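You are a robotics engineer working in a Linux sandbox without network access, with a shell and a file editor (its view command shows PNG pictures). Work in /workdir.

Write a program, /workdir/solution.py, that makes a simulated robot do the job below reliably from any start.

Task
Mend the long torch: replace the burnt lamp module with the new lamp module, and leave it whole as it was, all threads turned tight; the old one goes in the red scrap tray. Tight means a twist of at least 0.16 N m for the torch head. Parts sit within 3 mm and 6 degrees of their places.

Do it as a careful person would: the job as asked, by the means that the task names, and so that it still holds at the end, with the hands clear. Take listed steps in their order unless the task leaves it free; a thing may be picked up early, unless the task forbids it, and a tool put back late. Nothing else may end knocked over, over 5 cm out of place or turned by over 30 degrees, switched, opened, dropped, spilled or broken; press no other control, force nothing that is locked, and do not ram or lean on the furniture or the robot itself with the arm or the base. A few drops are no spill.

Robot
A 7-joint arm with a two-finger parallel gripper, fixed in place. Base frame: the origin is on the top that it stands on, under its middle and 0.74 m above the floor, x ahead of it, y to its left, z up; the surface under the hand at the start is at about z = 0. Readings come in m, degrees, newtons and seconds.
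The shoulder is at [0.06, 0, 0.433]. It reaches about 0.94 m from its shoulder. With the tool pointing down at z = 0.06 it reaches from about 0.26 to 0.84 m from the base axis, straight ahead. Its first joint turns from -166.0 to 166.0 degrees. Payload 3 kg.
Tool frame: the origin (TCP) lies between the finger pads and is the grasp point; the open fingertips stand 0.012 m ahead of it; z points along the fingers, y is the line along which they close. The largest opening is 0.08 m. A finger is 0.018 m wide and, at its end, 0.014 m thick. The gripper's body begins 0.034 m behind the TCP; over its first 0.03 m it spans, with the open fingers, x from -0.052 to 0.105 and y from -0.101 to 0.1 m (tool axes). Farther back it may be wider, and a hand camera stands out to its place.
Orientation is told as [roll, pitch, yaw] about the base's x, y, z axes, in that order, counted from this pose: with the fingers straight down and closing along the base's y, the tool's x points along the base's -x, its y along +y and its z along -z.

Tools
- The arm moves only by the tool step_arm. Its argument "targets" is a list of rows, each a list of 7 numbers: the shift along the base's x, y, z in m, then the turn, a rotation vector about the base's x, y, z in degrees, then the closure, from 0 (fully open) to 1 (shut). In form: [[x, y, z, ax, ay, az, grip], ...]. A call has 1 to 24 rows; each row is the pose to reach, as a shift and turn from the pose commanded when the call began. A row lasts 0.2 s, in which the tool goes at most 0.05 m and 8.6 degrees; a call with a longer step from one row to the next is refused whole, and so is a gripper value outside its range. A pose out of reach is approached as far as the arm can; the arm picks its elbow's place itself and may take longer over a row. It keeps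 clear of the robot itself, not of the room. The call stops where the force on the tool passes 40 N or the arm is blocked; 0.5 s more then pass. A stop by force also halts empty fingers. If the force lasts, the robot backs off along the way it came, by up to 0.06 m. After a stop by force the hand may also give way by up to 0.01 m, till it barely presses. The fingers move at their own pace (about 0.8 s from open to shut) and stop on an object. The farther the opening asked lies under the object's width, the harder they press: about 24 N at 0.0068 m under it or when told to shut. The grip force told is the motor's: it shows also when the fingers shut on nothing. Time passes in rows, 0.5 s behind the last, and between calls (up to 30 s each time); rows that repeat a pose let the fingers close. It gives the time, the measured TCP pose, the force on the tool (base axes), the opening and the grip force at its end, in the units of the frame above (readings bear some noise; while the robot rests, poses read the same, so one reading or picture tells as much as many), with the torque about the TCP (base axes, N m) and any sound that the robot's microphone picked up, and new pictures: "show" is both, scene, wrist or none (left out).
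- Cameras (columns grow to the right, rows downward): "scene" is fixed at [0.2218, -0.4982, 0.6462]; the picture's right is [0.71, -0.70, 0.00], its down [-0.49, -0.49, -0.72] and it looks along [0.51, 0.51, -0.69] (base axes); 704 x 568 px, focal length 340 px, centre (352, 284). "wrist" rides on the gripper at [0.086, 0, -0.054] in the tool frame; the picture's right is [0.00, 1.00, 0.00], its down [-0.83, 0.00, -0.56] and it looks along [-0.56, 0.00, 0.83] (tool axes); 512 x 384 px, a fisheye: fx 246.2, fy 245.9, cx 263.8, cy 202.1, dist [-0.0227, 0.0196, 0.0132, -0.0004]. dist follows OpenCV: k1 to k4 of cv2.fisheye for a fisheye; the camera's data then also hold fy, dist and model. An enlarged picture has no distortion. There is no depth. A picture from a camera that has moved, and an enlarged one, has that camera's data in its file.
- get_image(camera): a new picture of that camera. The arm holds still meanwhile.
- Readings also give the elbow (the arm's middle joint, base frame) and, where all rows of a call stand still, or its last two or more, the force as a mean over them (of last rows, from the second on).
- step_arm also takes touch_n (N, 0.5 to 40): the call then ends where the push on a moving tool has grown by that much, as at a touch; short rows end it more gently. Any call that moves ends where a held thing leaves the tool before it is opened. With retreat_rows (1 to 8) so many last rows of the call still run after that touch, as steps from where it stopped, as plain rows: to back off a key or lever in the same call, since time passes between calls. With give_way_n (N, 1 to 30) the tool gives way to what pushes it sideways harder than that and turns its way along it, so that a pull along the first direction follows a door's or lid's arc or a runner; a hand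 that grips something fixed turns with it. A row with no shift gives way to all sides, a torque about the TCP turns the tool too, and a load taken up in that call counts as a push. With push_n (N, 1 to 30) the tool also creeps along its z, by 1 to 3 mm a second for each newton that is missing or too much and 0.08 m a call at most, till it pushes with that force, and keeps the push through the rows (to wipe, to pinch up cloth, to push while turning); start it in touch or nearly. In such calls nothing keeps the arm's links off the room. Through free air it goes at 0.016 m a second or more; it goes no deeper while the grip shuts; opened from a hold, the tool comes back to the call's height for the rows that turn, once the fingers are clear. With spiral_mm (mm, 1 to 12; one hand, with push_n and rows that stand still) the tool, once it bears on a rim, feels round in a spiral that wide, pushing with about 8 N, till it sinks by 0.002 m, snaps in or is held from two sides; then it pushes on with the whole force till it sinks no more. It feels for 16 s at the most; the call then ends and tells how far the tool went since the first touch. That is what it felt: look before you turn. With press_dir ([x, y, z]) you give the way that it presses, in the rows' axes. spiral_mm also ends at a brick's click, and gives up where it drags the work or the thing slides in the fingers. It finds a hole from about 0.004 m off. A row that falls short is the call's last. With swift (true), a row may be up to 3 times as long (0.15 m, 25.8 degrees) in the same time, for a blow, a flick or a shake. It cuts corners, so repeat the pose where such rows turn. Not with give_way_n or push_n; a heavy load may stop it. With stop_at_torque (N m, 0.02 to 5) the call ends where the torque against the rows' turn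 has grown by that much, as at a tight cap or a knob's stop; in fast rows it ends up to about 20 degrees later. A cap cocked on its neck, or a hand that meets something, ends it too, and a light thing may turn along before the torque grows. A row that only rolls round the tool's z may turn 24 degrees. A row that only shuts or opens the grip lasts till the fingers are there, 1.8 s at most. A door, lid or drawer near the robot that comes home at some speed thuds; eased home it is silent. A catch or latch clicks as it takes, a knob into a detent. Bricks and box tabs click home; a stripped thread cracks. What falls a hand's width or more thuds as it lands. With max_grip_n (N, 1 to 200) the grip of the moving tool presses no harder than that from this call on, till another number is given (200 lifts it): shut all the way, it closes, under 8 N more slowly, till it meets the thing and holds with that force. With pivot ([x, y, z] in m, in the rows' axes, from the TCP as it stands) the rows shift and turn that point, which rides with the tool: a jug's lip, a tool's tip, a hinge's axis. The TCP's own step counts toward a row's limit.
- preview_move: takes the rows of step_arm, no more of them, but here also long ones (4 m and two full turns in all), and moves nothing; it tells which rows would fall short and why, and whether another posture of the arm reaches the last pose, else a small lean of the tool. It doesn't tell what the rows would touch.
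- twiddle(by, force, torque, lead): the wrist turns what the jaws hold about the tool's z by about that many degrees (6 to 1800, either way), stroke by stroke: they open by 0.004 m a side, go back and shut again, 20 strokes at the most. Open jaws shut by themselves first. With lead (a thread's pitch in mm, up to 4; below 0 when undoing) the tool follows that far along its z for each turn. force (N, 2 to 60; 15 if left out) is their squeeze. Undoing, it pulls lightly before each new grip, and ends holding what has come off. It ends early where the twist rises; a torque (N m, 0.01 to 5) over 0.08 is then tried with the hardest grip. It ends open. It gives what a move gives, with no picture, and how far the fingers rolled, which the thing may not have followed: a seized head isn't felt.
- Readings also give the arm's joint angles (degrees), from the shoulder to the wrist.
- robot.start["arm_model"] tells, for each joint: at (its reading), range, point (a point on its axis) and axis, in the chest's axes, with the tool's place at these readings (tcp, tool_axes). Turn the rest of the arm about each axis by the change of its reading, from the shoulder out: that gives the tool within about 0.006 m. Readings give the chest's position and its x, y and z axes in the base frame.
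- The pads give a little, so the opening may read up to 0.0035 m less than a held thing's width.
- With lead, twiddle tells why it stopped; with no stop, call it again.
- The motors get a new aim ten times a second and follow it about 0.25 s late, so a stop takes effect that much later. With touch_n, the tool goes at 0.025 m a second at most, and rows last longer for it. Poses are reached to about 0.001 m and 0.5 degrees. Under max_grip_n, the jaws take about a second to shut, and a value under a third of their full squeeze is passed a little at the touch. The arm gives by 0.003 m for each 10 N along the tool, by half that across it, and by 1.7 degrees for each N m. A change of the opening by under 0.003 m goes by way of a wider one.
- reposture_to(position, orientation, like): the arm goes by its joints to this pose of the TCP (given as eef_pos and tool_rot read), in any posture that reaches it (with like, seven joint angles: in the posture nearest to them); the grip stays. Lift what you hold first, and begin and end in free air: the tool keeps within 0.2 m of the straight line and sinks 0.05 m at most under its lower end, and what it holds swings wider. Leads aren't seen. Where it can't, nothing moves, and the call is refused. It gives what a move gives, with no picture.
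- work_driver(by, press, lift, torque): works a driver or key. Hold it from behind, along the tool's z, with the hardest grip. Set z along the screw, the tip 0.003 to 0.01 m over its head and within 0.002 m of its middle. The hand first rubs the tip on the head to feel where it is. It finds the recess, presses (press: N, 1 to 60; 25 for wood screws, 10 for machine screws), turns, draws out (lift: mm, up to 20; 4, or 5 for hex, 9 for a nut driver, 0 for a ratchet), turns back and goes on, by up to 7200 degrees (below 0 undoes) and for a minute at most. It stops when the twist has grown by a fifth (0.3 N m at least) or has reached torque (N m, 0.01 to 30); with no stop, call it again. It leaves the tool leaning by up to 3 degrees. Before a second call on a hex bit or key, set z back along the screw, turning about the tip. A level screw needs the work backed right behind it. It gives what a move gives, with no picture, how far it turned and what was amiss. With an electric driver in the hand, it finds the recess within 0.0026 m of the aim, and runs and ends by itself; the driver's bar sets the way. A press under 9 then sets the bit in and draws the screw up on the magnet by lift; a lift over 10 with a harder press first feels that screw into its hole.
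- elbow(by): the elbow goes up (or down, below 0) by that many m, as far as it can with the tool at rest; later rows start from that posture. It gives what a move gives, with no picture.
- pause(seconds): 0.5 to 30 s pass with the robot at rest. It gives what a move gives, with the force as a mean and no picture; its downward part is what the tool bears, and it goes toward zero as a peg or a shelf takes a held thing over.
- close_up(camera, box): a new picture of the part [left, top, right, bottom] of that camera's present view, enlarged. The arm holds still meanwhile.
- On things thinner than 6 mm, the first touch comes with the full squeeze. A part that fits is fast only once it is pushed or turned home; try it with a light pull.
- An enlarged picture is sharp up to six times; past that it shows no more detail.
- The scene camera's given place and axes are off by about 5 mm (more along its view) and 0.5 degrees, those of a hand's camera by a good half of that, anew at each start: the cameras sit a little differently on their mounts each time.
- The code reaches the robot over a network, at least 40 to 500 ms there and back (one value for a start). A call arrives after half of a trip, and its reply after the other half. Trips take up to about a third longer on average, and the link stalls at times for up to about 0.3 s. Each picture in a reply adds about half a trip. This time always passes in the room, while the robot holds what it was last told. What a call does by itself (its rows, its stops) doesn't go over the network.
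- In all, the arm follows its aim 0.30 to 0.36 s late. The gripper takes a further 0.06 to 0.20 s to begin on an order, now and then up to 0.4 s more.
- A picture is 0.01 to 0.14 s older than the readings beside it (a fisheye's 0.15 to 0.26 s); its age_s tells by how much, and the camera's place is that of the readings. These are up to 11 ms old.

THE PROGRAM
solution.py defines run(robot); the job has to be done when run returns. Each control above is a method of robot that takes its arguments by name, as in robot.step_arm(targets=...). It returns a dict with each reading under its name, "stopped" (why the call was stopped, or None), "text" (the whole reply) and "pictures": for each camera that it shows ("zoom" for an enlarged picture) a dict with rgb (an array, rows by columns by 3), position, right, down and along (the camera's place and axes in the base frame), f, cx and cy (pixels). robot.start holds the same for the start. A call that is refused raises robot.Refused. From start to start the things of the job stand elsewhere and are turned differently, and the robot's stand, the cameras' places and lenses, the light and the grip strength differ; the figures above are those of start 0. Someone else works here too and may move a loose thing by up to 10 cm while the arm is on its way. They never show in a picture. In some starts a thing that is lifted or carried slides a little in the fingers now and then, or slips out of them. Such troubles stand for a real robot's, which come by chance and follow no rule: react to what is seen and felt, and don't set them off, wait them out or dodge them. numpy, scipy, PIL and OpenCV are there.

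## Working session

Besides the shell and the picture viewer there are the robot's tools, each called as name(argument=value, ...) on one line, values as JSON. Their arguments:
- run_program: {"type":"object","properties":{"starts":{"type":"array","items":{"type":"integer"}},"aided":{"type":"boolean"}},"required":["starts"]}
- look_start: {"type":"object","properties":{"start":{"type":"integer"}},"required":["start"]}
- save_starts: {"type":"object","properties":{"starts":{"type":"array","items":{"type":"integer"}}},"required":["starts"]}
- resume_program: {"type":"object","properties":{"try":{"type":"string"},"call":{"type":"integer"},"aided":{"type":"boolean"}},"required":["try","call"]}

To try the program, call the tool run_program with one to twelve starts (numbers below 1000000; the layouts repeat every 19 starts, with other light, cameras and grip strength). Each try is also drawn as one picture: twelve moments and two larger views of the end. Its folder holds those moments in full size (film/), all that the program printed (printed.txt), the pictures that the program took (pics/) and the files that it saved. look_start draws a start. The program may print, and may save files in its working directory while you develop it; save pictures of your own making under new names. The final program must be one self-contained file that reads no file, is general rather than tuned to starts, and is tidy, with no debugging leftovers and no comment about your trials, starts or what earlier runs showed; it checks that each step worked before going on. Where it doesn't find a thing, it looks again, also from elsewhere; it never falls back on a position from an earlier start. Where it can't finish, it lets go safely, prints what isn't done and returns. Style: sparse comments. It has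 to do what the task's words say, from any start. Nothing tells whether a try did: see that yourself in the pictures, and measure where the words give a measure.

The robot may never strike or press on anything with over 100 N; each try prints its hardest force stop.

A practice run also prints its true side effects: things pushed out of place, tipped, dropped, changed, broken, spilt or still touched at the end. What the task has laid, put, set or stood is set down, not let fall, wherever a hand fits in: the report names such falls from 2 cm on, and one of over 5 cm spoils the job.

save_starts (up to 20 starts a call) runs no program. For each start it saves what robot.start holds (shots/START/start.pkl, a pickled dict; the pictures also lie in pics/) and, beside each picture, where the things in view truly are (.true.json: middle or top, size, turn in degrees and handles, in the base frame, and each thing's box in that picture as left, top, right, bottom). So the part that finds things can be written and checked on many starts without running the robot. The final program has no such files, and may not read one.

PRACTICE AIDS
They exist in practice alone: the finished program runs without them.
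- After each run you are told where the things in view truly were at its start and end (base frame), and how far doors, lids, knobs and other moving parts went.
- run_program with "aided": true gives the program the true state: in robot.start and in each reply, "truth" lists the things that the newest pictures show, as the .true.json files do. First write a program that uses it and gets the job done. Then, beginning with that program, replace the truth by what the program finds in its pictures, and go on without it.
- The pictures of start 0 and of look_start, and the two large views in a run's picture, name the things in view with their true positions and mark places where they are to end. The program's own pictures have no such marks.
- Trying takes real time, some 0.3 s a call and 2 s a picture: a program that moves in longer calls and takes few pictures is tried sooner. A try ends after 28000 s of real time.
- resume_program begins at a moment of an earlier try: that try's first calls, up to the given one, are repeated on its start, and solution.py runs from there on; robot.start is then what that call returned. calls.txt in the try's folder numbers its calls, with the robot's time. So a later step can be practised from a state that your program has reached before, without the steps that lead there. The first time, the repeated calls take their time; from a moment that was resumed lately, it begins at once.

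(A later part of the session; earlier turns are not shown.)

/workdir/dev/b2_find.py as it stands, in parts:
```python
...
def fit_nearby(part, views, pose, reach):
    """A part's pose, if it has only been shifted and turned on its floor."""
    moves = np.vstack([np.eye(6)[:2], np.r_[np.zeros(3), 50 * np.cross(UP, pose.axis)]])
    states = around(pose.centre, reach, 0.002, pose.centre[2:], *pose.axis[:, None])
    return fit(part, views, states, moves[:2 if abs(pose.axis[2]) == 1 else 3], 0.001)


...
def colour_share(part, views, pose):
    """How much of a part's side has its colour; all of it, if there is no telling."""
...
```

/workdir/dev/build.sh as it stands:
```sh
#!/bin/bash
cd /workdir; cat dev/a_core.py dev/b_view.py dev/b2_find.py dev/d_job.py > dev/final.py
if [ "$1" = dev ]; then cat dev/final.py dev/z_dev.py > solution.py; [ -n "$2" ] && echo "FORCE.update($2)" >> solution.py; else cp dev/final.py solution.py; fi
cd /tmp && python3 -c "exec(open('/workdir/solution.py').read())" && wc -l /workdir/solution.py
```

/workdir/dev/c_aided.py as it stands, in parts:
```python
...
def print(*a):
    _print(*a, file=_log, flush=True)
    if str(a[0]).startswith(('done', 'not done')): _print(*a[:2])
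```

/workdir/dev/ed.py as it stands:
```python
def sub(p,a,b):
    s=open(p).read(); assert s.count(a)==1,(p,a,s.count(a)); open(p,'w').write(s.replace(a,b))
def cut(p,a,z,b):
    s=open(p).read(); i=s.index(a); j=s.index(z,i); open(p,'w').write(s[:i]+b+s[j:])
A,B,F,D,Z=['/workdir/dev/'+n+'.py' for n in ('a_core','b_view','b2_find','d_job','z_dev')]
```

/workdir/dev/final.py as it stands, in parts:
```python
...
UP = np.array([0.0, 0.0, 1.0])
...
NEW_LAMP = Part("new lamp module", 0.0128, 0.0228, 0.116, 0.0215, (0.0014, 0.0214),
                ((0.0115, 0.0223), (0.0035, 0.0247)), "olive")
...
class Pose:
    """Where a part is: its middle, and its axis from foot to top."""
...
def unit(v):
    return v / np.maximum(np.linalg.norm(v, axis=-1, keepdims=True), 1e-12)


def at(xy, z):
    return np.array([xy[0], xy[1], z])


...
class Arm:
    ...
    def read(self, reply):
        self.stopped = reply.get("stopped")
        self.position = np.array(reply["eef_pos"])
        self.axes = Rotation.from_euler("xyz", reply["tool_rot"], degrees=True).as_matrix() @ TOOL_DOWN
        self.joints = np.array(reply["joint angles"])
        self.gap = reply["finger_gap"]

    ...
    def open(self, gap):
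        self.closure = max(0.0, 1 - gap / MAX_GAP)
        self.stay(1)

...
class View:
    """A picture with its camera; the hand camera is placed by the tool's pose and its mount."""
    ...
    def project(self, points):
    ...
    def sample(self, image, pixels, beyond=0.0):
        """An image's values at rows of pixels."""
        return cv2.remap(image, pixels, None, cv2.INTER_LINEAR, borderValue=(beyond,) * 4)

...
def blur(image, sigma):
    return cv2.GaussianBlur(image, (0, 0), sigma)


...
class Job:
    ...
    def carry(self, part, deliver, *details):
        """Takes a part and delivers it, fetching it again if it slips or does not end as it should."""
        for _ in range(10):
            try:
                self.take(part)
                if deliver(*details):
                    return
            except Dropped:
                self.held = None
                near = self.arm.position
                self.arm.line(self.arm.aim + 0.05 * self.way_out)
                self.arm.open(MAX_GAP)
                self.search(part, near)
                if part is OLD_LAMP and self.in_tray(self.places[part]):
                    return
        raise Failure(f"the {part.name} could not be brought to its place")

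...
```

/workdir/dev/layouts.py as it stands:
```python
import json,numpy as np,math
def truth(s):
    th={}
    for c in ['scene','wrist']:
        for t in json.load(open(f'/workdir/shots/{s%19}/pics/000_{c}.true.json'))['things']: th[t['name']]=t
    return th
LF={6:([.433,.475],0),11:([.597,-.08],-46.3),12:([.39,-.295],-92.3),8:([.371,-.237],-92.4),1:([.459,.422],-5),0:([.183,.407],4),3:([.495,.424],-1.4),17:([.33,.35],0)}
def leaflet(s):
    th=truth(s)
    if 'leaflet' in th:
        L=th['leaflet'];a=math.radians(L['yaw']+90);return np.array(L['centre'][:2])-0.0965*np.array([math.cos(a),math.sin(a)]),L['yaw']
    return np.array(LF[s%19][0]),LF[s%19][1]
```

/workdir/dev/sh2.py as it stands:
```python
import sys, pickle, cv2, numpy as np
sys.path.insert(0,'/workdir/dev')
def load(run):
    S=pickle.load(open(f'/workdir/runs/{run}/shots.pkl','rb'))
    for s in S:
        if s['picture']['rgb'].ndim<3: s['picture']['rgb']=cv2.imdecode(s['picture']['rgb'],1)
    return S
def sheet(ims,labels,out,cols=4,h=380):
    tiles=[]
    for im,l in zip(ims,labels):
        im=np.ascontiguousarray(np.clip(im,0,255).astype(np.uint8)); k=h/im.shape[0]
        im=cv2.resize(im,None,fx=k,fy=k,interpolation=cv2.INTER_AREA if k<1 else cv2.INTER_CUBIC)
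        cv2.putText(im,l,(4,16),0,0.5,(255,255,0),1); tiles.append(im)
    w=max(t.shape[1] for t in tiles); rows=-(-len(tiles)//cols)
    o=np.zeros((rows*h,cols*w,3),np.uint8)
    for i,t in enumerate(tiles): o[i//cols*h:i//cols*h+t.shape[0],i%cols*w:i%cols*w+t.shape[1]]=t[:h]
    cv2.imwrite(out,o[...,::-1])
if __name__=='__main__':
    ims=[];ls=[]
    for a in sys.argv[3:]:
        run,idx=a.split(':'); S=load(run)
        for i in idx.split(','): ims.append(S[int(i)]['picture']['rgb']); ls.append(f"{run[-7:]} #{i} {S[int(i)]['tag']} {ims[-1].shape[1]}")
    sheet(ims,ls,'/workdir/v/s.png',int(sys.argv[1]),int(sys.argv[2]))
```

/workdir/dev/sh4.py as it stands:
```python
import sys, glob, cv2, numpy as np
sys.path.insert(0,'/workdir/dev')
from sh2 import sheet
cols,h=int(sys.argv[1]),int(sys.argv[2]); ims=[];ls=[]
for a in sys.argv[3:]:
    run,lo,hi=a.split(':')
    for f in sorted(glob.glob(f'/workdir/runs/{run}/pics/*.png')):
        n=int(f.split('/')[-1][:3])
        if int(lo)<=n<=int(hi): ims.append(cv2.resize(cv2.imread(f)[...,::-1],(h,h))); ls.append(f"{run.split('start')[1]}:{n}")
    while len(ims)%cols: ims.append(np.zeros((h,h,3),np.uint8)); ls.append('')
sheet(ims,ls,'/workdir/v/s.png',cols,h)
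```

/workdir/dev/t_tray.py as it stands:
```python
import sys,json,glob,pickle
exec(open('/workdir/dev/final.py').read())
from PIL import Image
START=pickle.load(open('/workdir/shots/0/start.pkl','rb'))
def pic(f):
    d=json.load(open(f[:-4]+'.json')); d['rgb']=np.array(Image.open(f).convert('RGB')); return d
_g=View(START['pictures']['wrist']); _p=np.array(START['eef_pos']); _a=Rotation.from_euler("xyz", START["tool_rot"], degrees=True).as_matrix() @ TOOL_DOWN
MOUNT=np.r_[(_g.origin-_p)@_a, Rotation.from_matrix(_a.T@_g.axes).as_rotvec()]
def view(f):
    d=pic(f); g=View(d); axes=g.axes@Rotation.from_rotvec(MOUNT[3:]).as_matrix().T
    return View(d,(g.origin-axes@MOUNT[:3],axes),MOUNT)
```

```bash
cd /workdir && python3 dev/sh4.py 10 200 025_start3003:150:169 025_start3005:152:172 025_start3004:155:243 025_start3006:159:232 025_start3008:156:228
```

```text
(no output)
```

View /workdir/v/s.png

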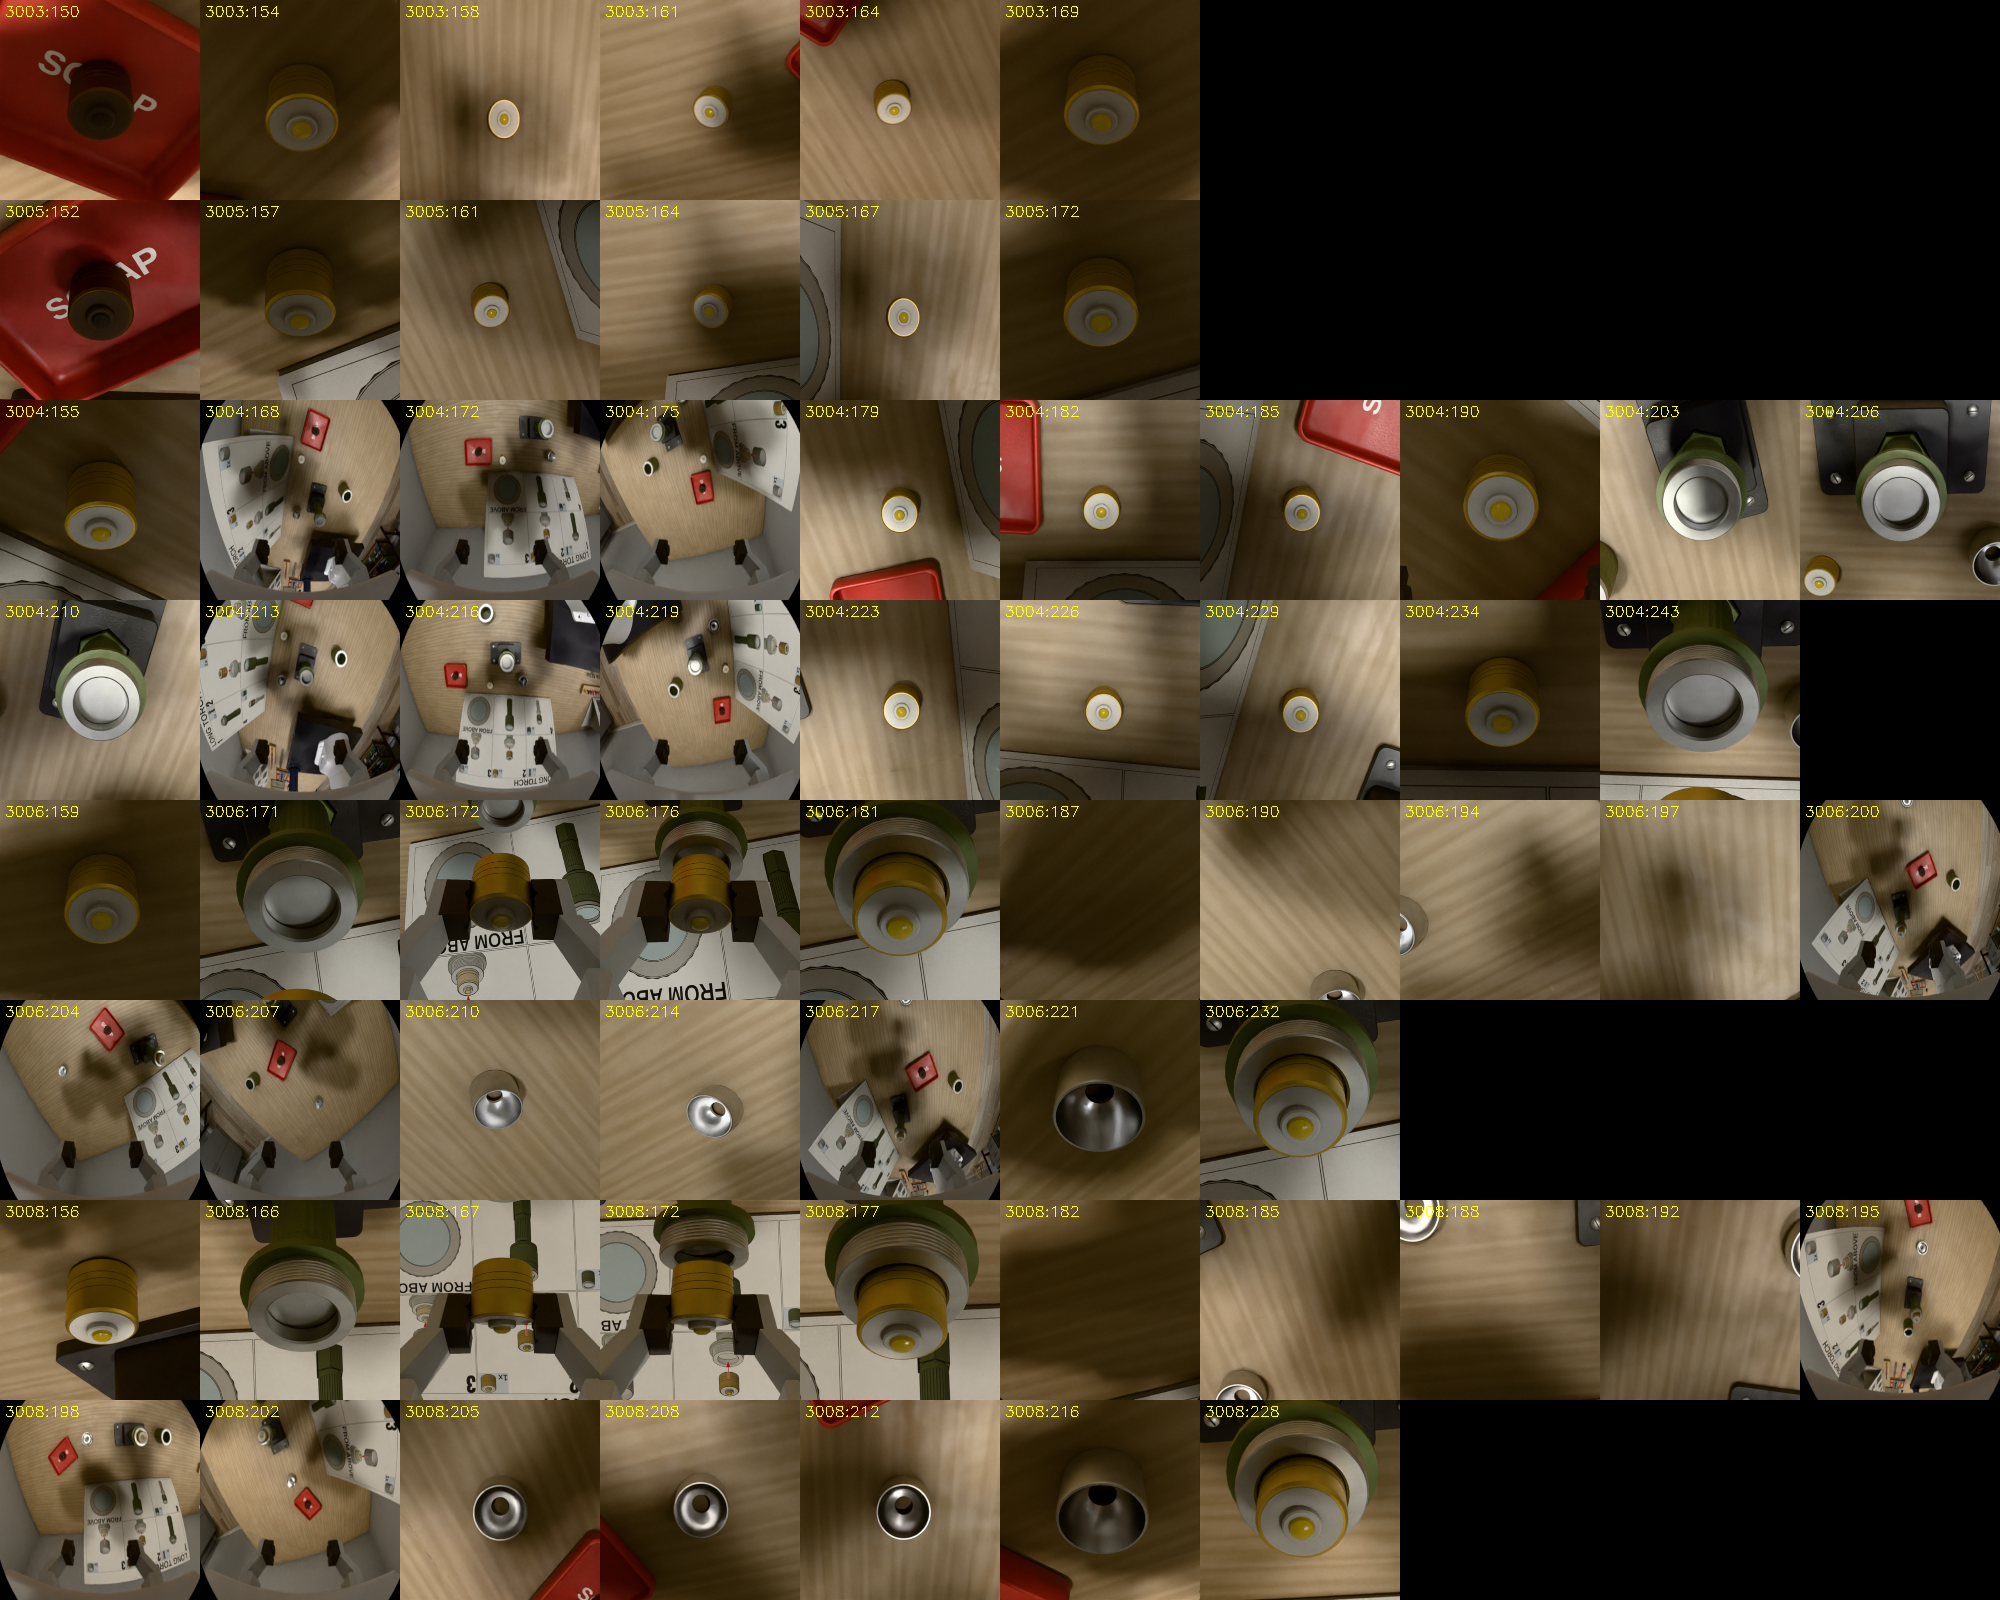

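```bash
cd /workdir && cat > /tmp/t.py <<'E'
exec(open('/workdir/dev/t_tray.py').read()); exec(open('/workdir/dev/layouts.py').read())
def zview(f):
    return View(pic(f))
for s,ns in ((3003,(154,169)),(3005,(157,172)),(3006,(159,)),(3002,(154,)),(3004,(155,))):
    M=np.array(truth(s)['lamp module']['centre'])
    for n in ns:
        v=zview(f'/workdir/runs/025_start{s}/pics/{n}_zoom.png')
        p,q=fit_nearby(NEW_LAMP,[v],Pose(at(M,0.0114),UP),0.012)
        pts=v.project(p.centre[None,None]+np.linspace(-0.006,0.006,5)[:,None]*UP+0.0128*unit((v.origin-p.centre)*[1,1,0]))
        print(s,n,(p.centre*1000).round(1),round(q,2),'colour',round(colour_share(NEW_LAMP,[v],p),2),v.sample(blur(v.rgb,2),pts).mean((0,1)).round(1),np.median(v.rgb,(0,1)))
E
python3 /tmp/t.py
```

```text
3003 154 [667.2 265.3  11.4] 0.72 colour 1.0 [45.4 29.   0.4] [51. 35.  8.]
3003 169 [667.5 272.3  11.4] 0.74 colour 1.0 [49.7 32.   0.4] [50. 35.  8.]
3005 157 [646.  358.3  11.4] 0.58 colour 1.0 [42.6 28.2  0.3] [58. 44. 16.]
3005 172 [647.8 358.   11.4] 0.74 colour 1.0 [43.7 28.6  0.5] [43. 30.  7.]
3006 159 [ 546.7 -134.2   11.4] 0.6 colour 1.0 [51.1 35.   0.9] [47. 35.  9.]
3002 154 [461.5 282.8  11.4] 0.76 colour 1.0 [45.2 30.3  0.4] [49. 36. 11.]
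3004 155 [414.4 314.9  11.4] 0.73 colour 1.0 [47.2 30.8  0.4] [57. 42. 17.]
```

```bash
cd /workdir && cat > /tmp/e.py <<'E'
exec(open('/workdir/dev/ed.py').read())
sub(D,'''            except Dropped:
                self.held = None
''','''            except Dropped:
                print(f"The {part.name} has slipped out of the fingers; looking for it.")
                self.held = None
''')
E
python3 /tmp/e.py && dev/build.sh dev
```

```text
1654 /workdir/solution.py
```

run_program(starts=[3003,3005,3009,3010,3011,3013,3014,3015,3016,3017,3018,3019], aided=true)

```text
start 3003: the program ran to its end; ended at 558 s after 245 calls; force stops 0; side effects: none; picture: runs/026_start3003/film.png
truly, at the start (base frame, m): lamp module middle [0.669, 0.269, 0.012], turned -159.0 degrees; reflector middle [0.384, 0.27, 0.146], turned 0.0 degrees; torch head middle [0.384, 0.27, 0.14], turned 0.0 degrees; burnt lamp module middle [0.384, 0.27, 0.128], turned 0.0 degrees; scrap tray top [0.544, 0.282, 0.004], turned 116.0 degrees; long torch body middle [0.384, 0.27, 0.066], turned 0.0 degrees; leaflet middle [0.45, 0.505, 0.133], turned -5.0 degrees; red scrap tray middle [0.544, 0.282, 0.011], turned 116.0 degrees
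truly, at the end (base frame, m): lamp module middle [0.384, 0.27, 0.128], turned -134.0 degrees; reflector middle [0.384, 0.27, 0.146], turned -144.0 degrees; torch head middle [0.384, 0.27, 0.14], turned -30.0 degrees; burnt lamp module middle [0.541, 0.281, 0.016], turned -12.0 degrees; scrap tray top [0.544, 0.282, 0.004], turned 116.0 degrees; long torch body middle [0.384, 0.27, 0.066], turned -4.0 degrees; leaflet middle [0.45, 0.505, 0.133], turned -5.0 degrees; red scrap tray middle [0.544, 0.282, 0.011], turned 116.0 degrees
The torch is mended.

start 3005: the program ran to its end; ended at 538 s after 283 calls; force stops 0; side effects: none; picture: runs/026_start3005/film.png
truly, at the start (base frame, m): lamp module middle [0.651, 0.362, 0.012], turned -55.0 degrees; reflector middle [0.384, 0.32, 0.146], turned 0.0 degrees; torch head middle [0.384, 0.32, 0.14], turned 0.0 degrees; burnt lamp module middle [0.384, 0.32, 0.128], turned 0.0 degrees; scrap tray top [0.398, 0.214, 0.004], turned -145.0 degrees; long torch body middle [0.384, 0.32, 0.066], turned 0.0 degrees; red scrap tray middle [0.398, 0.214, 0.011], turned -145.0 degrees
truly, at the end (base frame, m): lamp module middle [0.384, 0.319, 0.128], turned -47.0 degrees; reflector middle [0.384, 0.319, 0.146], turned 89.0 degrees; torch head middle [0.384, 0.32, 0.14], turned -9.0 degrees; burnt lamp module middle [0.398, 0.215, 0.016], turned 21.0 degrees; scrap tray top [0.398, 0.214, 0.004], turned -145.0 degrees; long torch body middle [0.384, 0.32, 0.066], turned -4.0 degrees; leaflet middle [0.5, 0.514, 0.133], turned -1.0 degrees; red scrap tray middle [0.398, 0.214, 0.011], turned -145.0 degrees
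The torch is mended.

start 3009: the program ran to its end; ended at 614 s after 268 calls; force stops 0; side effects: none; picture: runs/026_start3009/film.png
truly, at the start (base frame, m): lamp module middle [0.615, -0.15, 0.012], turned 52.0 degrees; reflector middle [0.498, -0.045, 0.146], turned -45.0 degrees; torch head middle [0.498, -0.045, 0.14], turned -45.0 degrees; burnt lamp module middle [0.498, -0.045, 0.128], turned -45.0 degrees; scrap tray top [0.488, -0.234, 0.004], turned -37.0 degrees; red scrap tray middle [0.488, -0.234, 0.011], turned -37.0 degrees
truly, at the end (base frame, m): lamp module middle [0.498, -0.045, 0.128], turned 75.0 degrees; reflector middle [0.498, -0.046, 0.146], turned 49.0 degrees; torch head middle [0.498, -0.045, 0.14], turned -62.0 degrees; burnt lamp module middle [0.489, -0.232, 0.016], turned -44.0 degrees; scrap tray top [0.488, -0.234, 0.004], turned -37.0 degrees; long torch body middle [0.498, -0.045, 0.066], turned -49.0 degrees; leaflet middle [0.681, 0.09, 0.133], turned -37.0 degrees; red scrap tray middle [0.488, -0.234, 0.011], turned -37.0 degrees
The torch head has slipped out of the fingers; looking for it.
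The torch is mended.

start 3010: the program ran to its end; ended at 425 s after 252 calls; force stops 0; side effects: none; picture: runs/026_start3010/film.png
truly, at the start (base frame, m): lamp module middle [0.074, -0.284, 0.012], turned -173.0 degrees; reflector middle [0.22, -0.284, 0.146], turned -90.0 degrees; torch head middle [0.22, -0.284, 0.14], turned -90.0 degrees; burnt lamp module middle [0.22, -0.284, 0.128], turned -90.0 degrees; scrap tray top [0.244, -0.411, 0.004], turned -111.0 degrees; leaflet middle [0.466, -0.243, 0.133], turned -93.0 degrees; long torch body middle [0.22, -0.284, 0.066], turned -90.0 degrees; red scrap tray middle [0.244, -0.411, 0.011], turned -111.0 degrees
truly, at the end (base frame, m): lamp module middle [0.22, -0.284, 0.128], turned -140.0 degrees; reflector middle [0.22, -0.284, 0.146], turned -74.0 degrees; torch head middle [0.22, -0.284, 0.14], turned -113.0 degrees; burnt lamp module middle [0.244, -0.411, 0.016], turned -92.0 degrees; scrap tray top [0.244, -0.411, 0.004], turned -111.0 degrees; long torch body middle [0.22, -0.284, 0.066], turned -93.0 degrees; leaflet middle [0.466, -0.243, 0.133], turned -93.0 degrees; red scrap tray middle [0.244, -0.411, 0.011], turned -111.0 degrees
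The torch is mended.

start 3011: the program ran to its end; ended at 622 s after 302 calls; force stops 0; side effects: none; picture: runs/026_start3011/film.png
truly, at the start (base frame, m): lamp module middle [0.456, 0.301, 0.012], turned 18.0 degrees; reflector middle [0.384, 0.22, 0.146], turned 0.0 degrees; torch head middle [0.384, 0.22, 0.14], turned 0.0 degrees; burnt lamp module middle [0.384, 0.22, 0.128], turned 0.0 degrees; scrap tray top [0.53, 0.142, 0.004], turned 147.0 degrees; leaflet middle [0.35, 0.461, 0.133], turned 1.0 degrees; yellow collar bit middle [-0.064, 0.325, 0.033], turned 0.0 degrees; long torch body middle [0.384, 0.22, 0.066], turned 0.0 degrees; purple collar bit middle [-0.09, 0.325, 0.033], turned 0.0 degrees; red collar bit middle [-0.116, 0.325, 0.033], turned 0.0 degrees; ten millimetre socket middle [-0.075, 0.255, 0.014], turned 0.0 degrees; pink collar bit middle [-0.142, 0.325, 0.033], turned 0.0 degrees
truly, at the end (base frame, m): lamp module middle [0.384, 0.22, 0.128], turned 10.0 degrees; reflector middle [0.384, 0.22, 0.146], turned -139.0 degrees; torch head middle [0.384, 0.22, 0.14], turned -111.0 degrees; burnt lamp module middle [0.527, 0.143, 0.016], turned -15.0 degrees; scrap tray top [0.53, 0.142, 0.004], turned 147.0 degrees; long torch body middle [0.384, 0.22, 0.066], turned -3.0 degrees; leaflet middle [0.35, 0.461, 0.133], turned 1.0 degrees; red scrap tray middle [0.53, 0.142, 0.011], turned 147.0 degrees
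The torch head has slipped out of the fingers; looking for it.
The torch is mended.

start 3013: the program ran to its end; ended at 430 s after 249 calls; force stops 0; side effects: none; picture: runs/026_start3013/film.png
truly, at the start (base frame, m): lamp module middle [0.483, -0.089, 0.012], turned 177.0 degrees; reflector middle [0.427, -0.116, 0.146], turned -45.0 degrees; torch head middle [0.427, -0.116, 0.14], turned -45.0 degrees; burnt lamp module middle [0.427, -0.116, 0.128], turned -45.0 degrees; scrap tray top [0.544, -0.188, 0.004], turned -10.0 degrees; leaflet middle [0.65, 0.004, 0.133], turned -48.0 degrees; long torch body middle [0.427, -0.116, 0.066], turned -45.0 degrees
truly, at the end (base frame, m): lamp module middle [0.427, -0.116, 0.128], turned 129.0 degrees; reflector middle [0.427, -0.116, 0.146], turned -33.0 degrees; torch head middle [0.427, -0.116, 0.14], turned -56.0 degrees; burnt lamp module middle [0.543, -0.189, 0.016], turned -125.0 degrees; scrap tray top [0.544, -0.188, 0.004], turned -10.0 degrees; long torch body middle [0.427, -0.116, 0.066], turned -49.0 degrees; leaflet middle [0.65, 0.004, 0.133], turned -48.0 degrees; red scrap tray middle [0.544, -0.188, 0.011], turned -10.0 degrees
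The torch is mended.

start 3014: the program ran to its end; ended at 468 s after 249 calls; force stops 0; side effects: none; picture: runs/026_start3014/film.png
truly, at the start (base frame, m): lamp module middle [0.281, -0.388, 0.012], turned 156.0 degrees; reflector middle [0.27, -0.284, 0.146], turned -90.0 degrees; torch head middle [0.27, -0.284, 0.14], turned -90.0 degrees; scrap tray top [0.288, -0.499, 0.004], turned 43.0 degrees; long torch body middle [0.27, -0.284, 0.066], turned -90.0 degrees; red scrap tray middle [0.288, -0.499, 0.011], turned 43.0 degrees; leaflet middle [0.494, -0.312, 0.133], turned -92.0 degrees
truly, at the end (base frame, m): lamp module middle [0.27, -0.284, 0.128], turned 88.0 degrees; reflector middle [0.27, -0.284, 0.146], turned -76.0 degrees; torch head middle [0.27, -0.284, 0.14], turned -115.0 degrees; burnt lamp module middle [0.284, -0.497, 0.016], turned -98.0 degrees; scrap tray top [0.288, -0.499, 0.004], turned 43.0 degrees; long torch body middle [0.27, -0.284, 0.066], turned -94.0 degrees; leaflet middle [0.494, -0.312, 0.133], turned -92.0 degrees; red scrap tray middle [0.288, -0.499, 0.011], turned 43.0 degrees
The torch is mended.

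start 3015: the program ran to its end; ended at 492 s after 249 calls; force stops 0; side effects: none; picture: runs/026_start3015/film.png
truly, at the start (base frame, m): lamp module middle [0.369, 0.403, 0.012], turned -80.0 degrees; torch head middle [0.334, 0.32, 0.14], turned 0.0 degrees; scrap tray top [0.411, 0.18, 0.004], turned -74.0 degrees; yellow collar bit middle [-0.114, 0.425, 0.033], turned 0.0 degrees; purple collar bit middle [-0.14, 0.425, 0.033], turned 0.0 degrees; red collar bit middle [-0.166, 0.425, 0.033], turned 0.0 degrees; long torch body middle [0.334, 0.32, 0.066], turned 0.0 degrees; leaflet middle [0.426, 0.543, 0.133], turned 2.0 degrees; ten millimetre socket middle [-0.125, 0.355, 0.014], turned 0.0 degrees; pink collar bit middle [-0.192, 0.425, 0.033], turned 0.0 degrees
truly, at the end (base frame, m): lamp module middle [0.334, 0.32, 0.128], turned -95.0 degrees; reflector middle [0.333, 0.32, 0.146], turned 15.0 degrees; torch head middle [0.334, 0.32, 0.14], turned 170.0 degrees; burnt lamp module middle [0.41, 0.181, 0.016], turned -29.0 degrees; scrap tray top [0.411, 0.18, 0.004], turned -74.0 degrees; long torch body middle [0.334, 0.32, 0.066], turned -4.0 degrees; leaflet middle [0.426, 0.543, 0.133], turned 2.0 degrees; red scrap tray middle [0.411, 0.18, 0.011], turned -74.0 degrees
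The torch is mended.

start 3016: the program ran to its end; ended at 420 s after 255 calls; force stops 0; side effects: none; picture: runs/026_start3016/film.png
truly, at the start (base frame, m): lamp module middle [0.428, 0.193, 0.012], turned 65.0 degrees; reflector middle [0.334, 0.32, 0.146], turned 0.0 degrees; torch head middle [0.334, 0.32, 0.14], turned 0.0 degrees; burnt lamp module middle [0.334, 0.32, 0.128], turned 0.0 degrees; scrap tray top [0.545, 0.267, 0.004], turned 28.0 degrees; long torch body middle [0.334, 0.32, 0.066], turned 0.0 degrees; yellow collar bit middle [-0.114, 0.425, 0.033], turned 0.0 degrees; purple collar bit middle [-0.14, 0.425, 0.033], turned 0.0 degrees; leaflet middle [0.401, 0.574, 0.133], turned -2.0 degrees; ten millimetre socket middle [-0.125, 0.355, 0.014], turned 0.0 degrees; red collar bit middle [-0.166, 0.425, 0.033], turned 0.0 degrees; pink collar bit middle [-0.192, 0.425, 0.033], turned 0.0 degrees; fourteen millimetre socket middle [-0.165, 0.355, 0.014], turned 0.0 degrees; short bit rail middle [-0.15, 0.29, 0.011], turned 0.0 degrees; extension bar middle [-0.14, 0.23, 0.027], turned 0.0 degrees; blue collar bit middle [-0.218, 0.425, 0.033], turned 0.0 degrees
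truly, at the end (base frame, m): lamp module middle [0.334, 0.32, 0.128], turned 98.0 degrees; reflector middle [0.333, 0.32, 0.146], turned 11.0 degrees; torch head middle [0.334, 0.32, 0.14], turned 163.0 degrees; burnt lamp module middle [0.543, 0.268, 0.016], turned 8.0 degrees; scrap tray top [0.545, 0.267, 0.004], turned 28.0 degrees; long torch body middle [0.334, 0.32, 0.066], turned -4.0 degrees; leaflet middle [0.401, 0.574, 0.133], turned -2.0 degrees; red scrap tray middle [0.545, 0.267, 0.011], turned 28.0 degrees
The torch is mended.

start 3017: the program ran to its end; ended at 537 s after 243 calls; force stops 0; side effects: none; picture: runs/026_start3017/film.png
truly, at the start (base frame, m): lamp module middle [0.663, 0.335, 0.012], turned 60.0 degrees; reflector middle [0.634, 0.27, 0.146], turned 0.0 degrees; torch head middle [0.634, 0.27, 0.14], turned 0.0 degrees; burnt lamp module middle [0.634, 0.27, 0.128], turned 0.0 degrees; scrap tray top [0.785, 0.297, 0.004], turned -176.0 degrees; long torch body middle [0.634, 0.27, 0.066], turned 0.0 degrees
truly, at the end (base frame, m): lamp module middle [0.635, 0.27, 0.128], turned 12.0 degrees; reflector middle [0.635, 0.27, 0.146], turned 87.0 degrees; torch head middle [0.634, 0.27, 0.14], turned -11.0 degrees; burnt lamp module middle [0.785, 0.295, 0.016], turned -132.0 degrees; scrap tray top [0.785, 0.297, 0.004], turned -176.0 degrees; long torch body middle [0.634, 0.27, 0.066], turned -2.0 degrees; leaflet middle [0.644, 0.515, 0.133], turned 1.0 degrees; red scrap tray middle [0.785, 0.297, 0.011], turned -176.0 degrees
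The torch is mended.

start 3018: the program ran to its end; ended at 456 s after 261 calls; force stops 0; side effects: none; picture: runs/026_start3018/film.png
truly, at the start (base frame, m): lamp module middle [0.269, -0.619, 0.012], turned -78.0 degrees; reflector middle [0.22, -0.334, 0.146], turned -90.0 degrees; torch head middle [0.22, -0.334, 0.14], turned -90.0 degrees; burnt lamp module middle [0.22, -0.334, 0.128], turned -90.0 degrees; scrap tray top [0.262, -0.489, 0.004], turned -46.0 degrees; leaflet middle [0.476, -0.341, 0.133], turned -89.0 degrees; long torch body middle [0.22, -0.334, 0.066], turned -90.0 degrees
truly, at the end (base frame, m): lamp module middle [0.22, -0.334, 0.128], turned -63.0 degrees; reflector middle [0.22, -0.334, 0.146], turned -77.0 degrees; torch head middle [0.22, -0.334, 0.14], turned -101.0 degrees; burnt lamp module middle [0.261, -0.489, 0.016], turned -40.0 degrees; scrap tray top [0.262, -0.489, 0.004], turned -46.0 degrees; long torch body middle [0.22, -0.334, 0.066], turned -94.0 degrees; leaflet middle [0.476, -0.341, 0.133], turned -89.0 degrees; red scrap tray middle [0.262, -0.489, 0.011], turned -46.0 degrees
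The torch is mended.

start 3019: the program ran to its end; ended at 530 s after 278 calls; force stops 0; side effects: none; picture: runs/026_start3019/film.png
truly, at the start (base frame, m): lamp module middle [0.514, 0.215, 0.012], turned -51.0 degrees; reflector middle [0.384, 0.22, 0.146], turned 0.0 degrees; torch head middle [0.384, 0.22, 0.14], turned 0.0 degrees; burnt lamp module middle [0.384, 0.22, 0.128], turned 0.0 degrees; scrap tray top [0.656, 0.206, 0.004], turned 160.0 degrees; long torch body middle [0.384, 0.22, 0.066], turned 0.0 degrees
truly, at the end (base frame, m): lamp module middle [0.384, 0.22, 0.128], turned -140.0 degrees; reflector middle [0.385, 0.22, 0.146], turned -134.0 degrees; torch head middle [0.384, 0.22, 0.14], turned -29.0 degrees; burnt lamp module middle [0.651, 0.206, 0.016], turned -11.0 degrees; scrap tray top [0.656, 0.206, 0.004], turned 160.0 degrees; long torch body middle [0.384, 0.22, 0.066], turned -3.0 degrees; leaflet middle [0.335, 0.447, 0.133], turned 3.0 degrees; red scrap tray middle [0.656, 0.206, 0.011], turned 160.0 degrees
The torch is mended.
```

```bash
cd /workdir; for s in 3003 3005 3009 3010 3011 3013 3014 3015 3016 3017 3018 3019; do echo "== $s"; grep -E "FOUND|SEARCH|inspected|stop: .*(blocked|passed)|close .* False|REFUSED|Trace|set down False|WRONG|put on .* False|(nearby|held|bezel).* q 0\.[0-3]|nearby.* q 0\.4[0-2]" runs/026_start$s/log.txt | cut -c1-170; done
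```

```text
== 3003
76s   inspected True [668.8, 269.0, 11.4] tilt 0 dir 0 true [0.669, 0.269, 0.012] tilt 0 yaw -159.0
== 3005
61s   inspected True [651.5, 362.1, 11.4] tilt 0 dir 0 true [0.651, 0.362, 0.012] tilt 0 yaw -55.0
239s   nearby #27 new lamp module [640.5, 370.2, 11.4] tilt 0 dir 0 q 0.04 true [0.604, 0.382, 0.012] tilt 0 yaw -62.0
255s   WRONG COLOUR new lamp module
255s   WRONG COLOUR new lamp module
255s   WRONG COLOUR new lamp module
255s   inspected False None true [0.604, 0.382, 0.012] tilt 0 yaw -62.0
255s SEARCH new lamp module [651.5, 362.1, 11.4]
294s   inspected False None true [0.604, 0.382, 0.012] tilt 0 yaw -62.0
312s   WRONG COLOUR new lamp module
312s   WRONG COLOUR new lamp module
312s   inspected True [604.5, 382.2, 11.4] tilt 0 dir 0 true [0.604, 0.382, 0.012] tilt 0 yaw -62.0
312s FOUND new lamp module [604.5, 382.2, 11.4] tilt 0 dir 0 true [0.604, 0.382, 0.012] tilt 0 yaw -62.0
== 3009
75s   WRONG COLOUR new lamp module
75s   WRONG COLOUR new lamp module
75s   WRONG COLOUR new lamp module
75s   inspected True [615.4, -149.8, 11.4] tilt 0 dir 0 true [0.615, -0.15, 0.012] tilt 0 yaw 52.0
413s SEARCH torch head [402.5, -99.4, 77.3]
454s   inspected True [402.8, -99.6, 27.5] tilt 0 dir 0 true [0.403, -0.1, 0.028] tilt 0 yaw -92.0
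454s FOUND torch head [402.8, -99.6, 27.5] tilt 0 dir 0 true [0.403, -0.1, 0.028] tilt 0 yaw -92.0
== 3010
60s   WRONG COLOUR new lamp module
60s   WRONG COLOUR new lamp module
60s   WRONG COLOUR new lamp module
60s   inspected True [73.4, -283.8, 11.4] tilt 0 dir 0 true [0.074, -0.284, 0.012] tilt 0 yaw -173.0
== 3011
66s   WRONG COLOUR new lamp module
66s   WRONG COLOUR new lamp module
66s   WRONG COLOUR new lamp module
66s   inspected True [456.0, 300.9, 11.4] tilt 0 dir 0 true [0.456, 0.301, 0.012] tilt 0 yaw 18.0
364s SEARCH torch head [365.2, 120.1, 192.3]
409s   inspected True [403.4, 70.8, 24.3] tilt 90 dir -44 true [0.404, 0.07, 0.025] tilt 90 yaw -135.0
409s FOUND torch head [403.4, 70.8, 24.3] tilt 90 dir -44 true [0.404, 0.07, 0.025] tilt 90 yaw -135.0
482s put on reflector False
== 3013
59s   WRONG COLOUR new lamp module
59s   WRONG COLOUR new lamp module
59s   WRONG COLOUR new lamp module
59s   inspected True [483.3, -89.1, 11.4] tilt 0 dir 0 true [0.483, -0.089, 0.012] tilt 0 yaw 177.0
== 3014
60s   WRONG COLOUR new lamp module
60s   WRONG COLOUR new lamp module
60s   inspected True [281.2, -388.0, 11.4] tilt 0 dir 0 true [0.281, -0.388, 0.012] tilt 0 yaw 156.0
== 3015
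64s   WRONG COLOUR new lamp module
64s   WRONG COLOUR new lamp module
64s   WRONG COLOUR new lamp module
64s   inspected True [369.0, 402.5, 11.4] tilt 0 dir 0 true [0.369, 0.403, 0.012] tilt 0 yaw -80.0
== 3016
56s   WRONG COLOUR new lamp module
56s   WRONG COLOUR new lamp module
56s   WRONG COLOUR new lamp module
56s   inspected True [428.3, 192.7, 11.4] tilt 0 dir 0 true [0.428, 0.193, 0.012] tilt 0 yaw 65.0
== 3017
70s   WRONG COLOUR new lamp module
70s   WRONG COLOUR new lamp module
70s   WRONG COLOUR new lamp module
70s   inspected True [663.2, 335.7, 11.4] tilt 0 dir 0 true [0.663, 0.335, 0.012] tilt 0 yaw 60.0
== 3018
60s   WRONG COLOUR new lamp module
60s   WRONG COLOUR new lamp module
60s   WRONG COLOUR new lamp module
60s   WRONG COLOUR new lamp module
60s   inspected True [271.4, -621.4, 16.8] tilt 20 dir 127 true [0.269, -0.619, 0.012] tilt 0 yaw -78.0
231s   nearby #27 new lamp module [274.2, -624.7, 16.8] tilt 21 dir 141 q 0.25 true [0.269, -0.619, 0.012] tilt 0 yaw -78.0
245s   WRONG COLOUR new lamp module
245s   WRONG COLOUR new lamp module
245s   WRONG COLOUR new lamp module
245s   WRONG COLOUR new lamp module
245s   inspected True [269.2, -618.9, 11.4] tilt 0 dir 0 true [0.269, -0.619, 0.012] tilt 0 yaw -78.0
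== 3019
58s   WRONG COLOUR new lamp module
58s   WRONG COLOUR new lamp module
58s   WRONG COLOUR new lamp module
58s   inspected True [514.3, 215.0, 11.4] tilt 0 dir 0 true [0.514, 0.215, 0.012] tilt 0 yaw -51.0
234s   nearby #27 new lamp module [526.7, 216.5, 11.4] tilt 0 dir 0 q 0.06 true [0.469, 0.164, 0.012] tilt 0 yaw -53.0
249s   WRONG COLOUR new lamp module
249s   WRONG COLOUR new lamp module
249s   inspected False None true [0.469, 0.164, 0.012] tilt 0 yaw -53.0
249s SEARCH new lamp module [514.3, 215.0, 11.4]
286s   WRONG COLOUR new lamp module
286s   WRONG COLOUR new lamp module
286s   inspected True [468.7, 163.7, 11.4] tilt 0 dir 0 true [0.469, 0.164, 0.012] tilt 0 yaw -53.0
286s FOUND new lamp module [468.7, 163.7, 11.4] tilt 0 dir 0 true [0.469, 0.164, 0.012] tilt 0 yaw -53.0
```

```bash
cd /workdir && grep -n -B14 -A1 "inspected" runs/026_start3018/log.txt | cut -c1-150; python3 dev/sh2.py 6 320 026_start3018:10,11,12,28,29,30
```

```text
12-38s   tray #10 ([261.3, -488.4], '135') [0.262, -0.489, 0.004]
13-38s   guesses #10 [[268.0, -617.6], [273.6, -635.2], [246.1, -476.6]] true [0.269, -0.619, 0.012] tilt 0 yaw -78.0
14-60s     free #13 3 [269.2, -619.4, 8.1] tilt 5 dir -122 q 0.64
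15-60s     free #13 3 [271.4, -621.4, 16.8] tilt 20 dir 127 q 0.43
16-60s     free #13 3 [267.3, -616.0, 21.8] tilt 29 dir 125 q 0.42
17-60s     free #13 3 [267.7, -616.9, 15.1] tilt 67 dir 125 q 0.29
18-60s     free #13 3 [270.6, -615.2, 17.1] tilt 50 dir 72 q 0.33
19-60s     free #13 3 [266.9, -618.0, 12.7] tilt 89 dir 136 q 0.26
20-60s   WRONG COLOUR new lamp module
21-60s   WRONG COLOUR new lamp module
22-60s   WRONG COLOUR new lamp module
23-60s   WRONG COLOUR new lamp module
24-60s     marks 0.16 [271.4, -621.4, 16.8] tilt 20 dir 127
25-60s     marks -0.40 [271.4, -621.4, 16.8] tilt 160 dir -53
26:60s   inspected True [271.4, -621.4, 16.8] tilt 20 dir 127 true [0.269, -0.619, 0.012] tilt 0 yaw -78.0
27-78s close torch head True 0.0479
--
63-224s grasp new lamp module turn 198 lean 0 slanted False gap 0.042
64-231s   nearby #27 new lamp module [274.2, -624.7, 16.8] tilt 21 dir 141 q 0.25 true [0.269, -0.619, 0.012] tilt 0 yaw -78.0
65-245s     free #30 3 [269.0, -618.8, 9.0] tilt 1 dir -90 q 0.63
66-245s     free #30 3 [269.2, -618.9, 9.4] tilt 5 dir -57 q 0.63
67-245s     free #30 3 [269.7, -615.1, 18.0] tilt 45 dir 79 q 0.34
68-245s     free #30 3 [267.3, -615.8, 16.7] tilt 44 dir 124 q 0.35
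69-245s     free #30 3 [270.4, -617.9, 11.5] tilt 75 dir 73 q 0.28
70-245s     free #30 3 [266.8, -618.6, 10.4] tilt 90 dir 141 q 0.25
71-245s   WRONG COLOUR new lamp module
72-245s   WRONG COLOUR new lamp module
73-245s   WRONG COLOUR new lamp module
74-245s   WRONG COLOUR new lamp module
75-245s     marks 0.37 [269.2, -618.9, 11.4] tilt 0 dir 0
76-245s     marks -0.40 [269.2, -618.9, 11.4] tilt 180 dir -180
77:245s   inspected True [269.2, -618.9, 11.4] tilt 0 dir 0 true [0.269, -0.619, 0.012] tilt 0 yaw -78.0
78-245s grasp new lamp module turn 30 lean 0 slanted False gap 0.042
```

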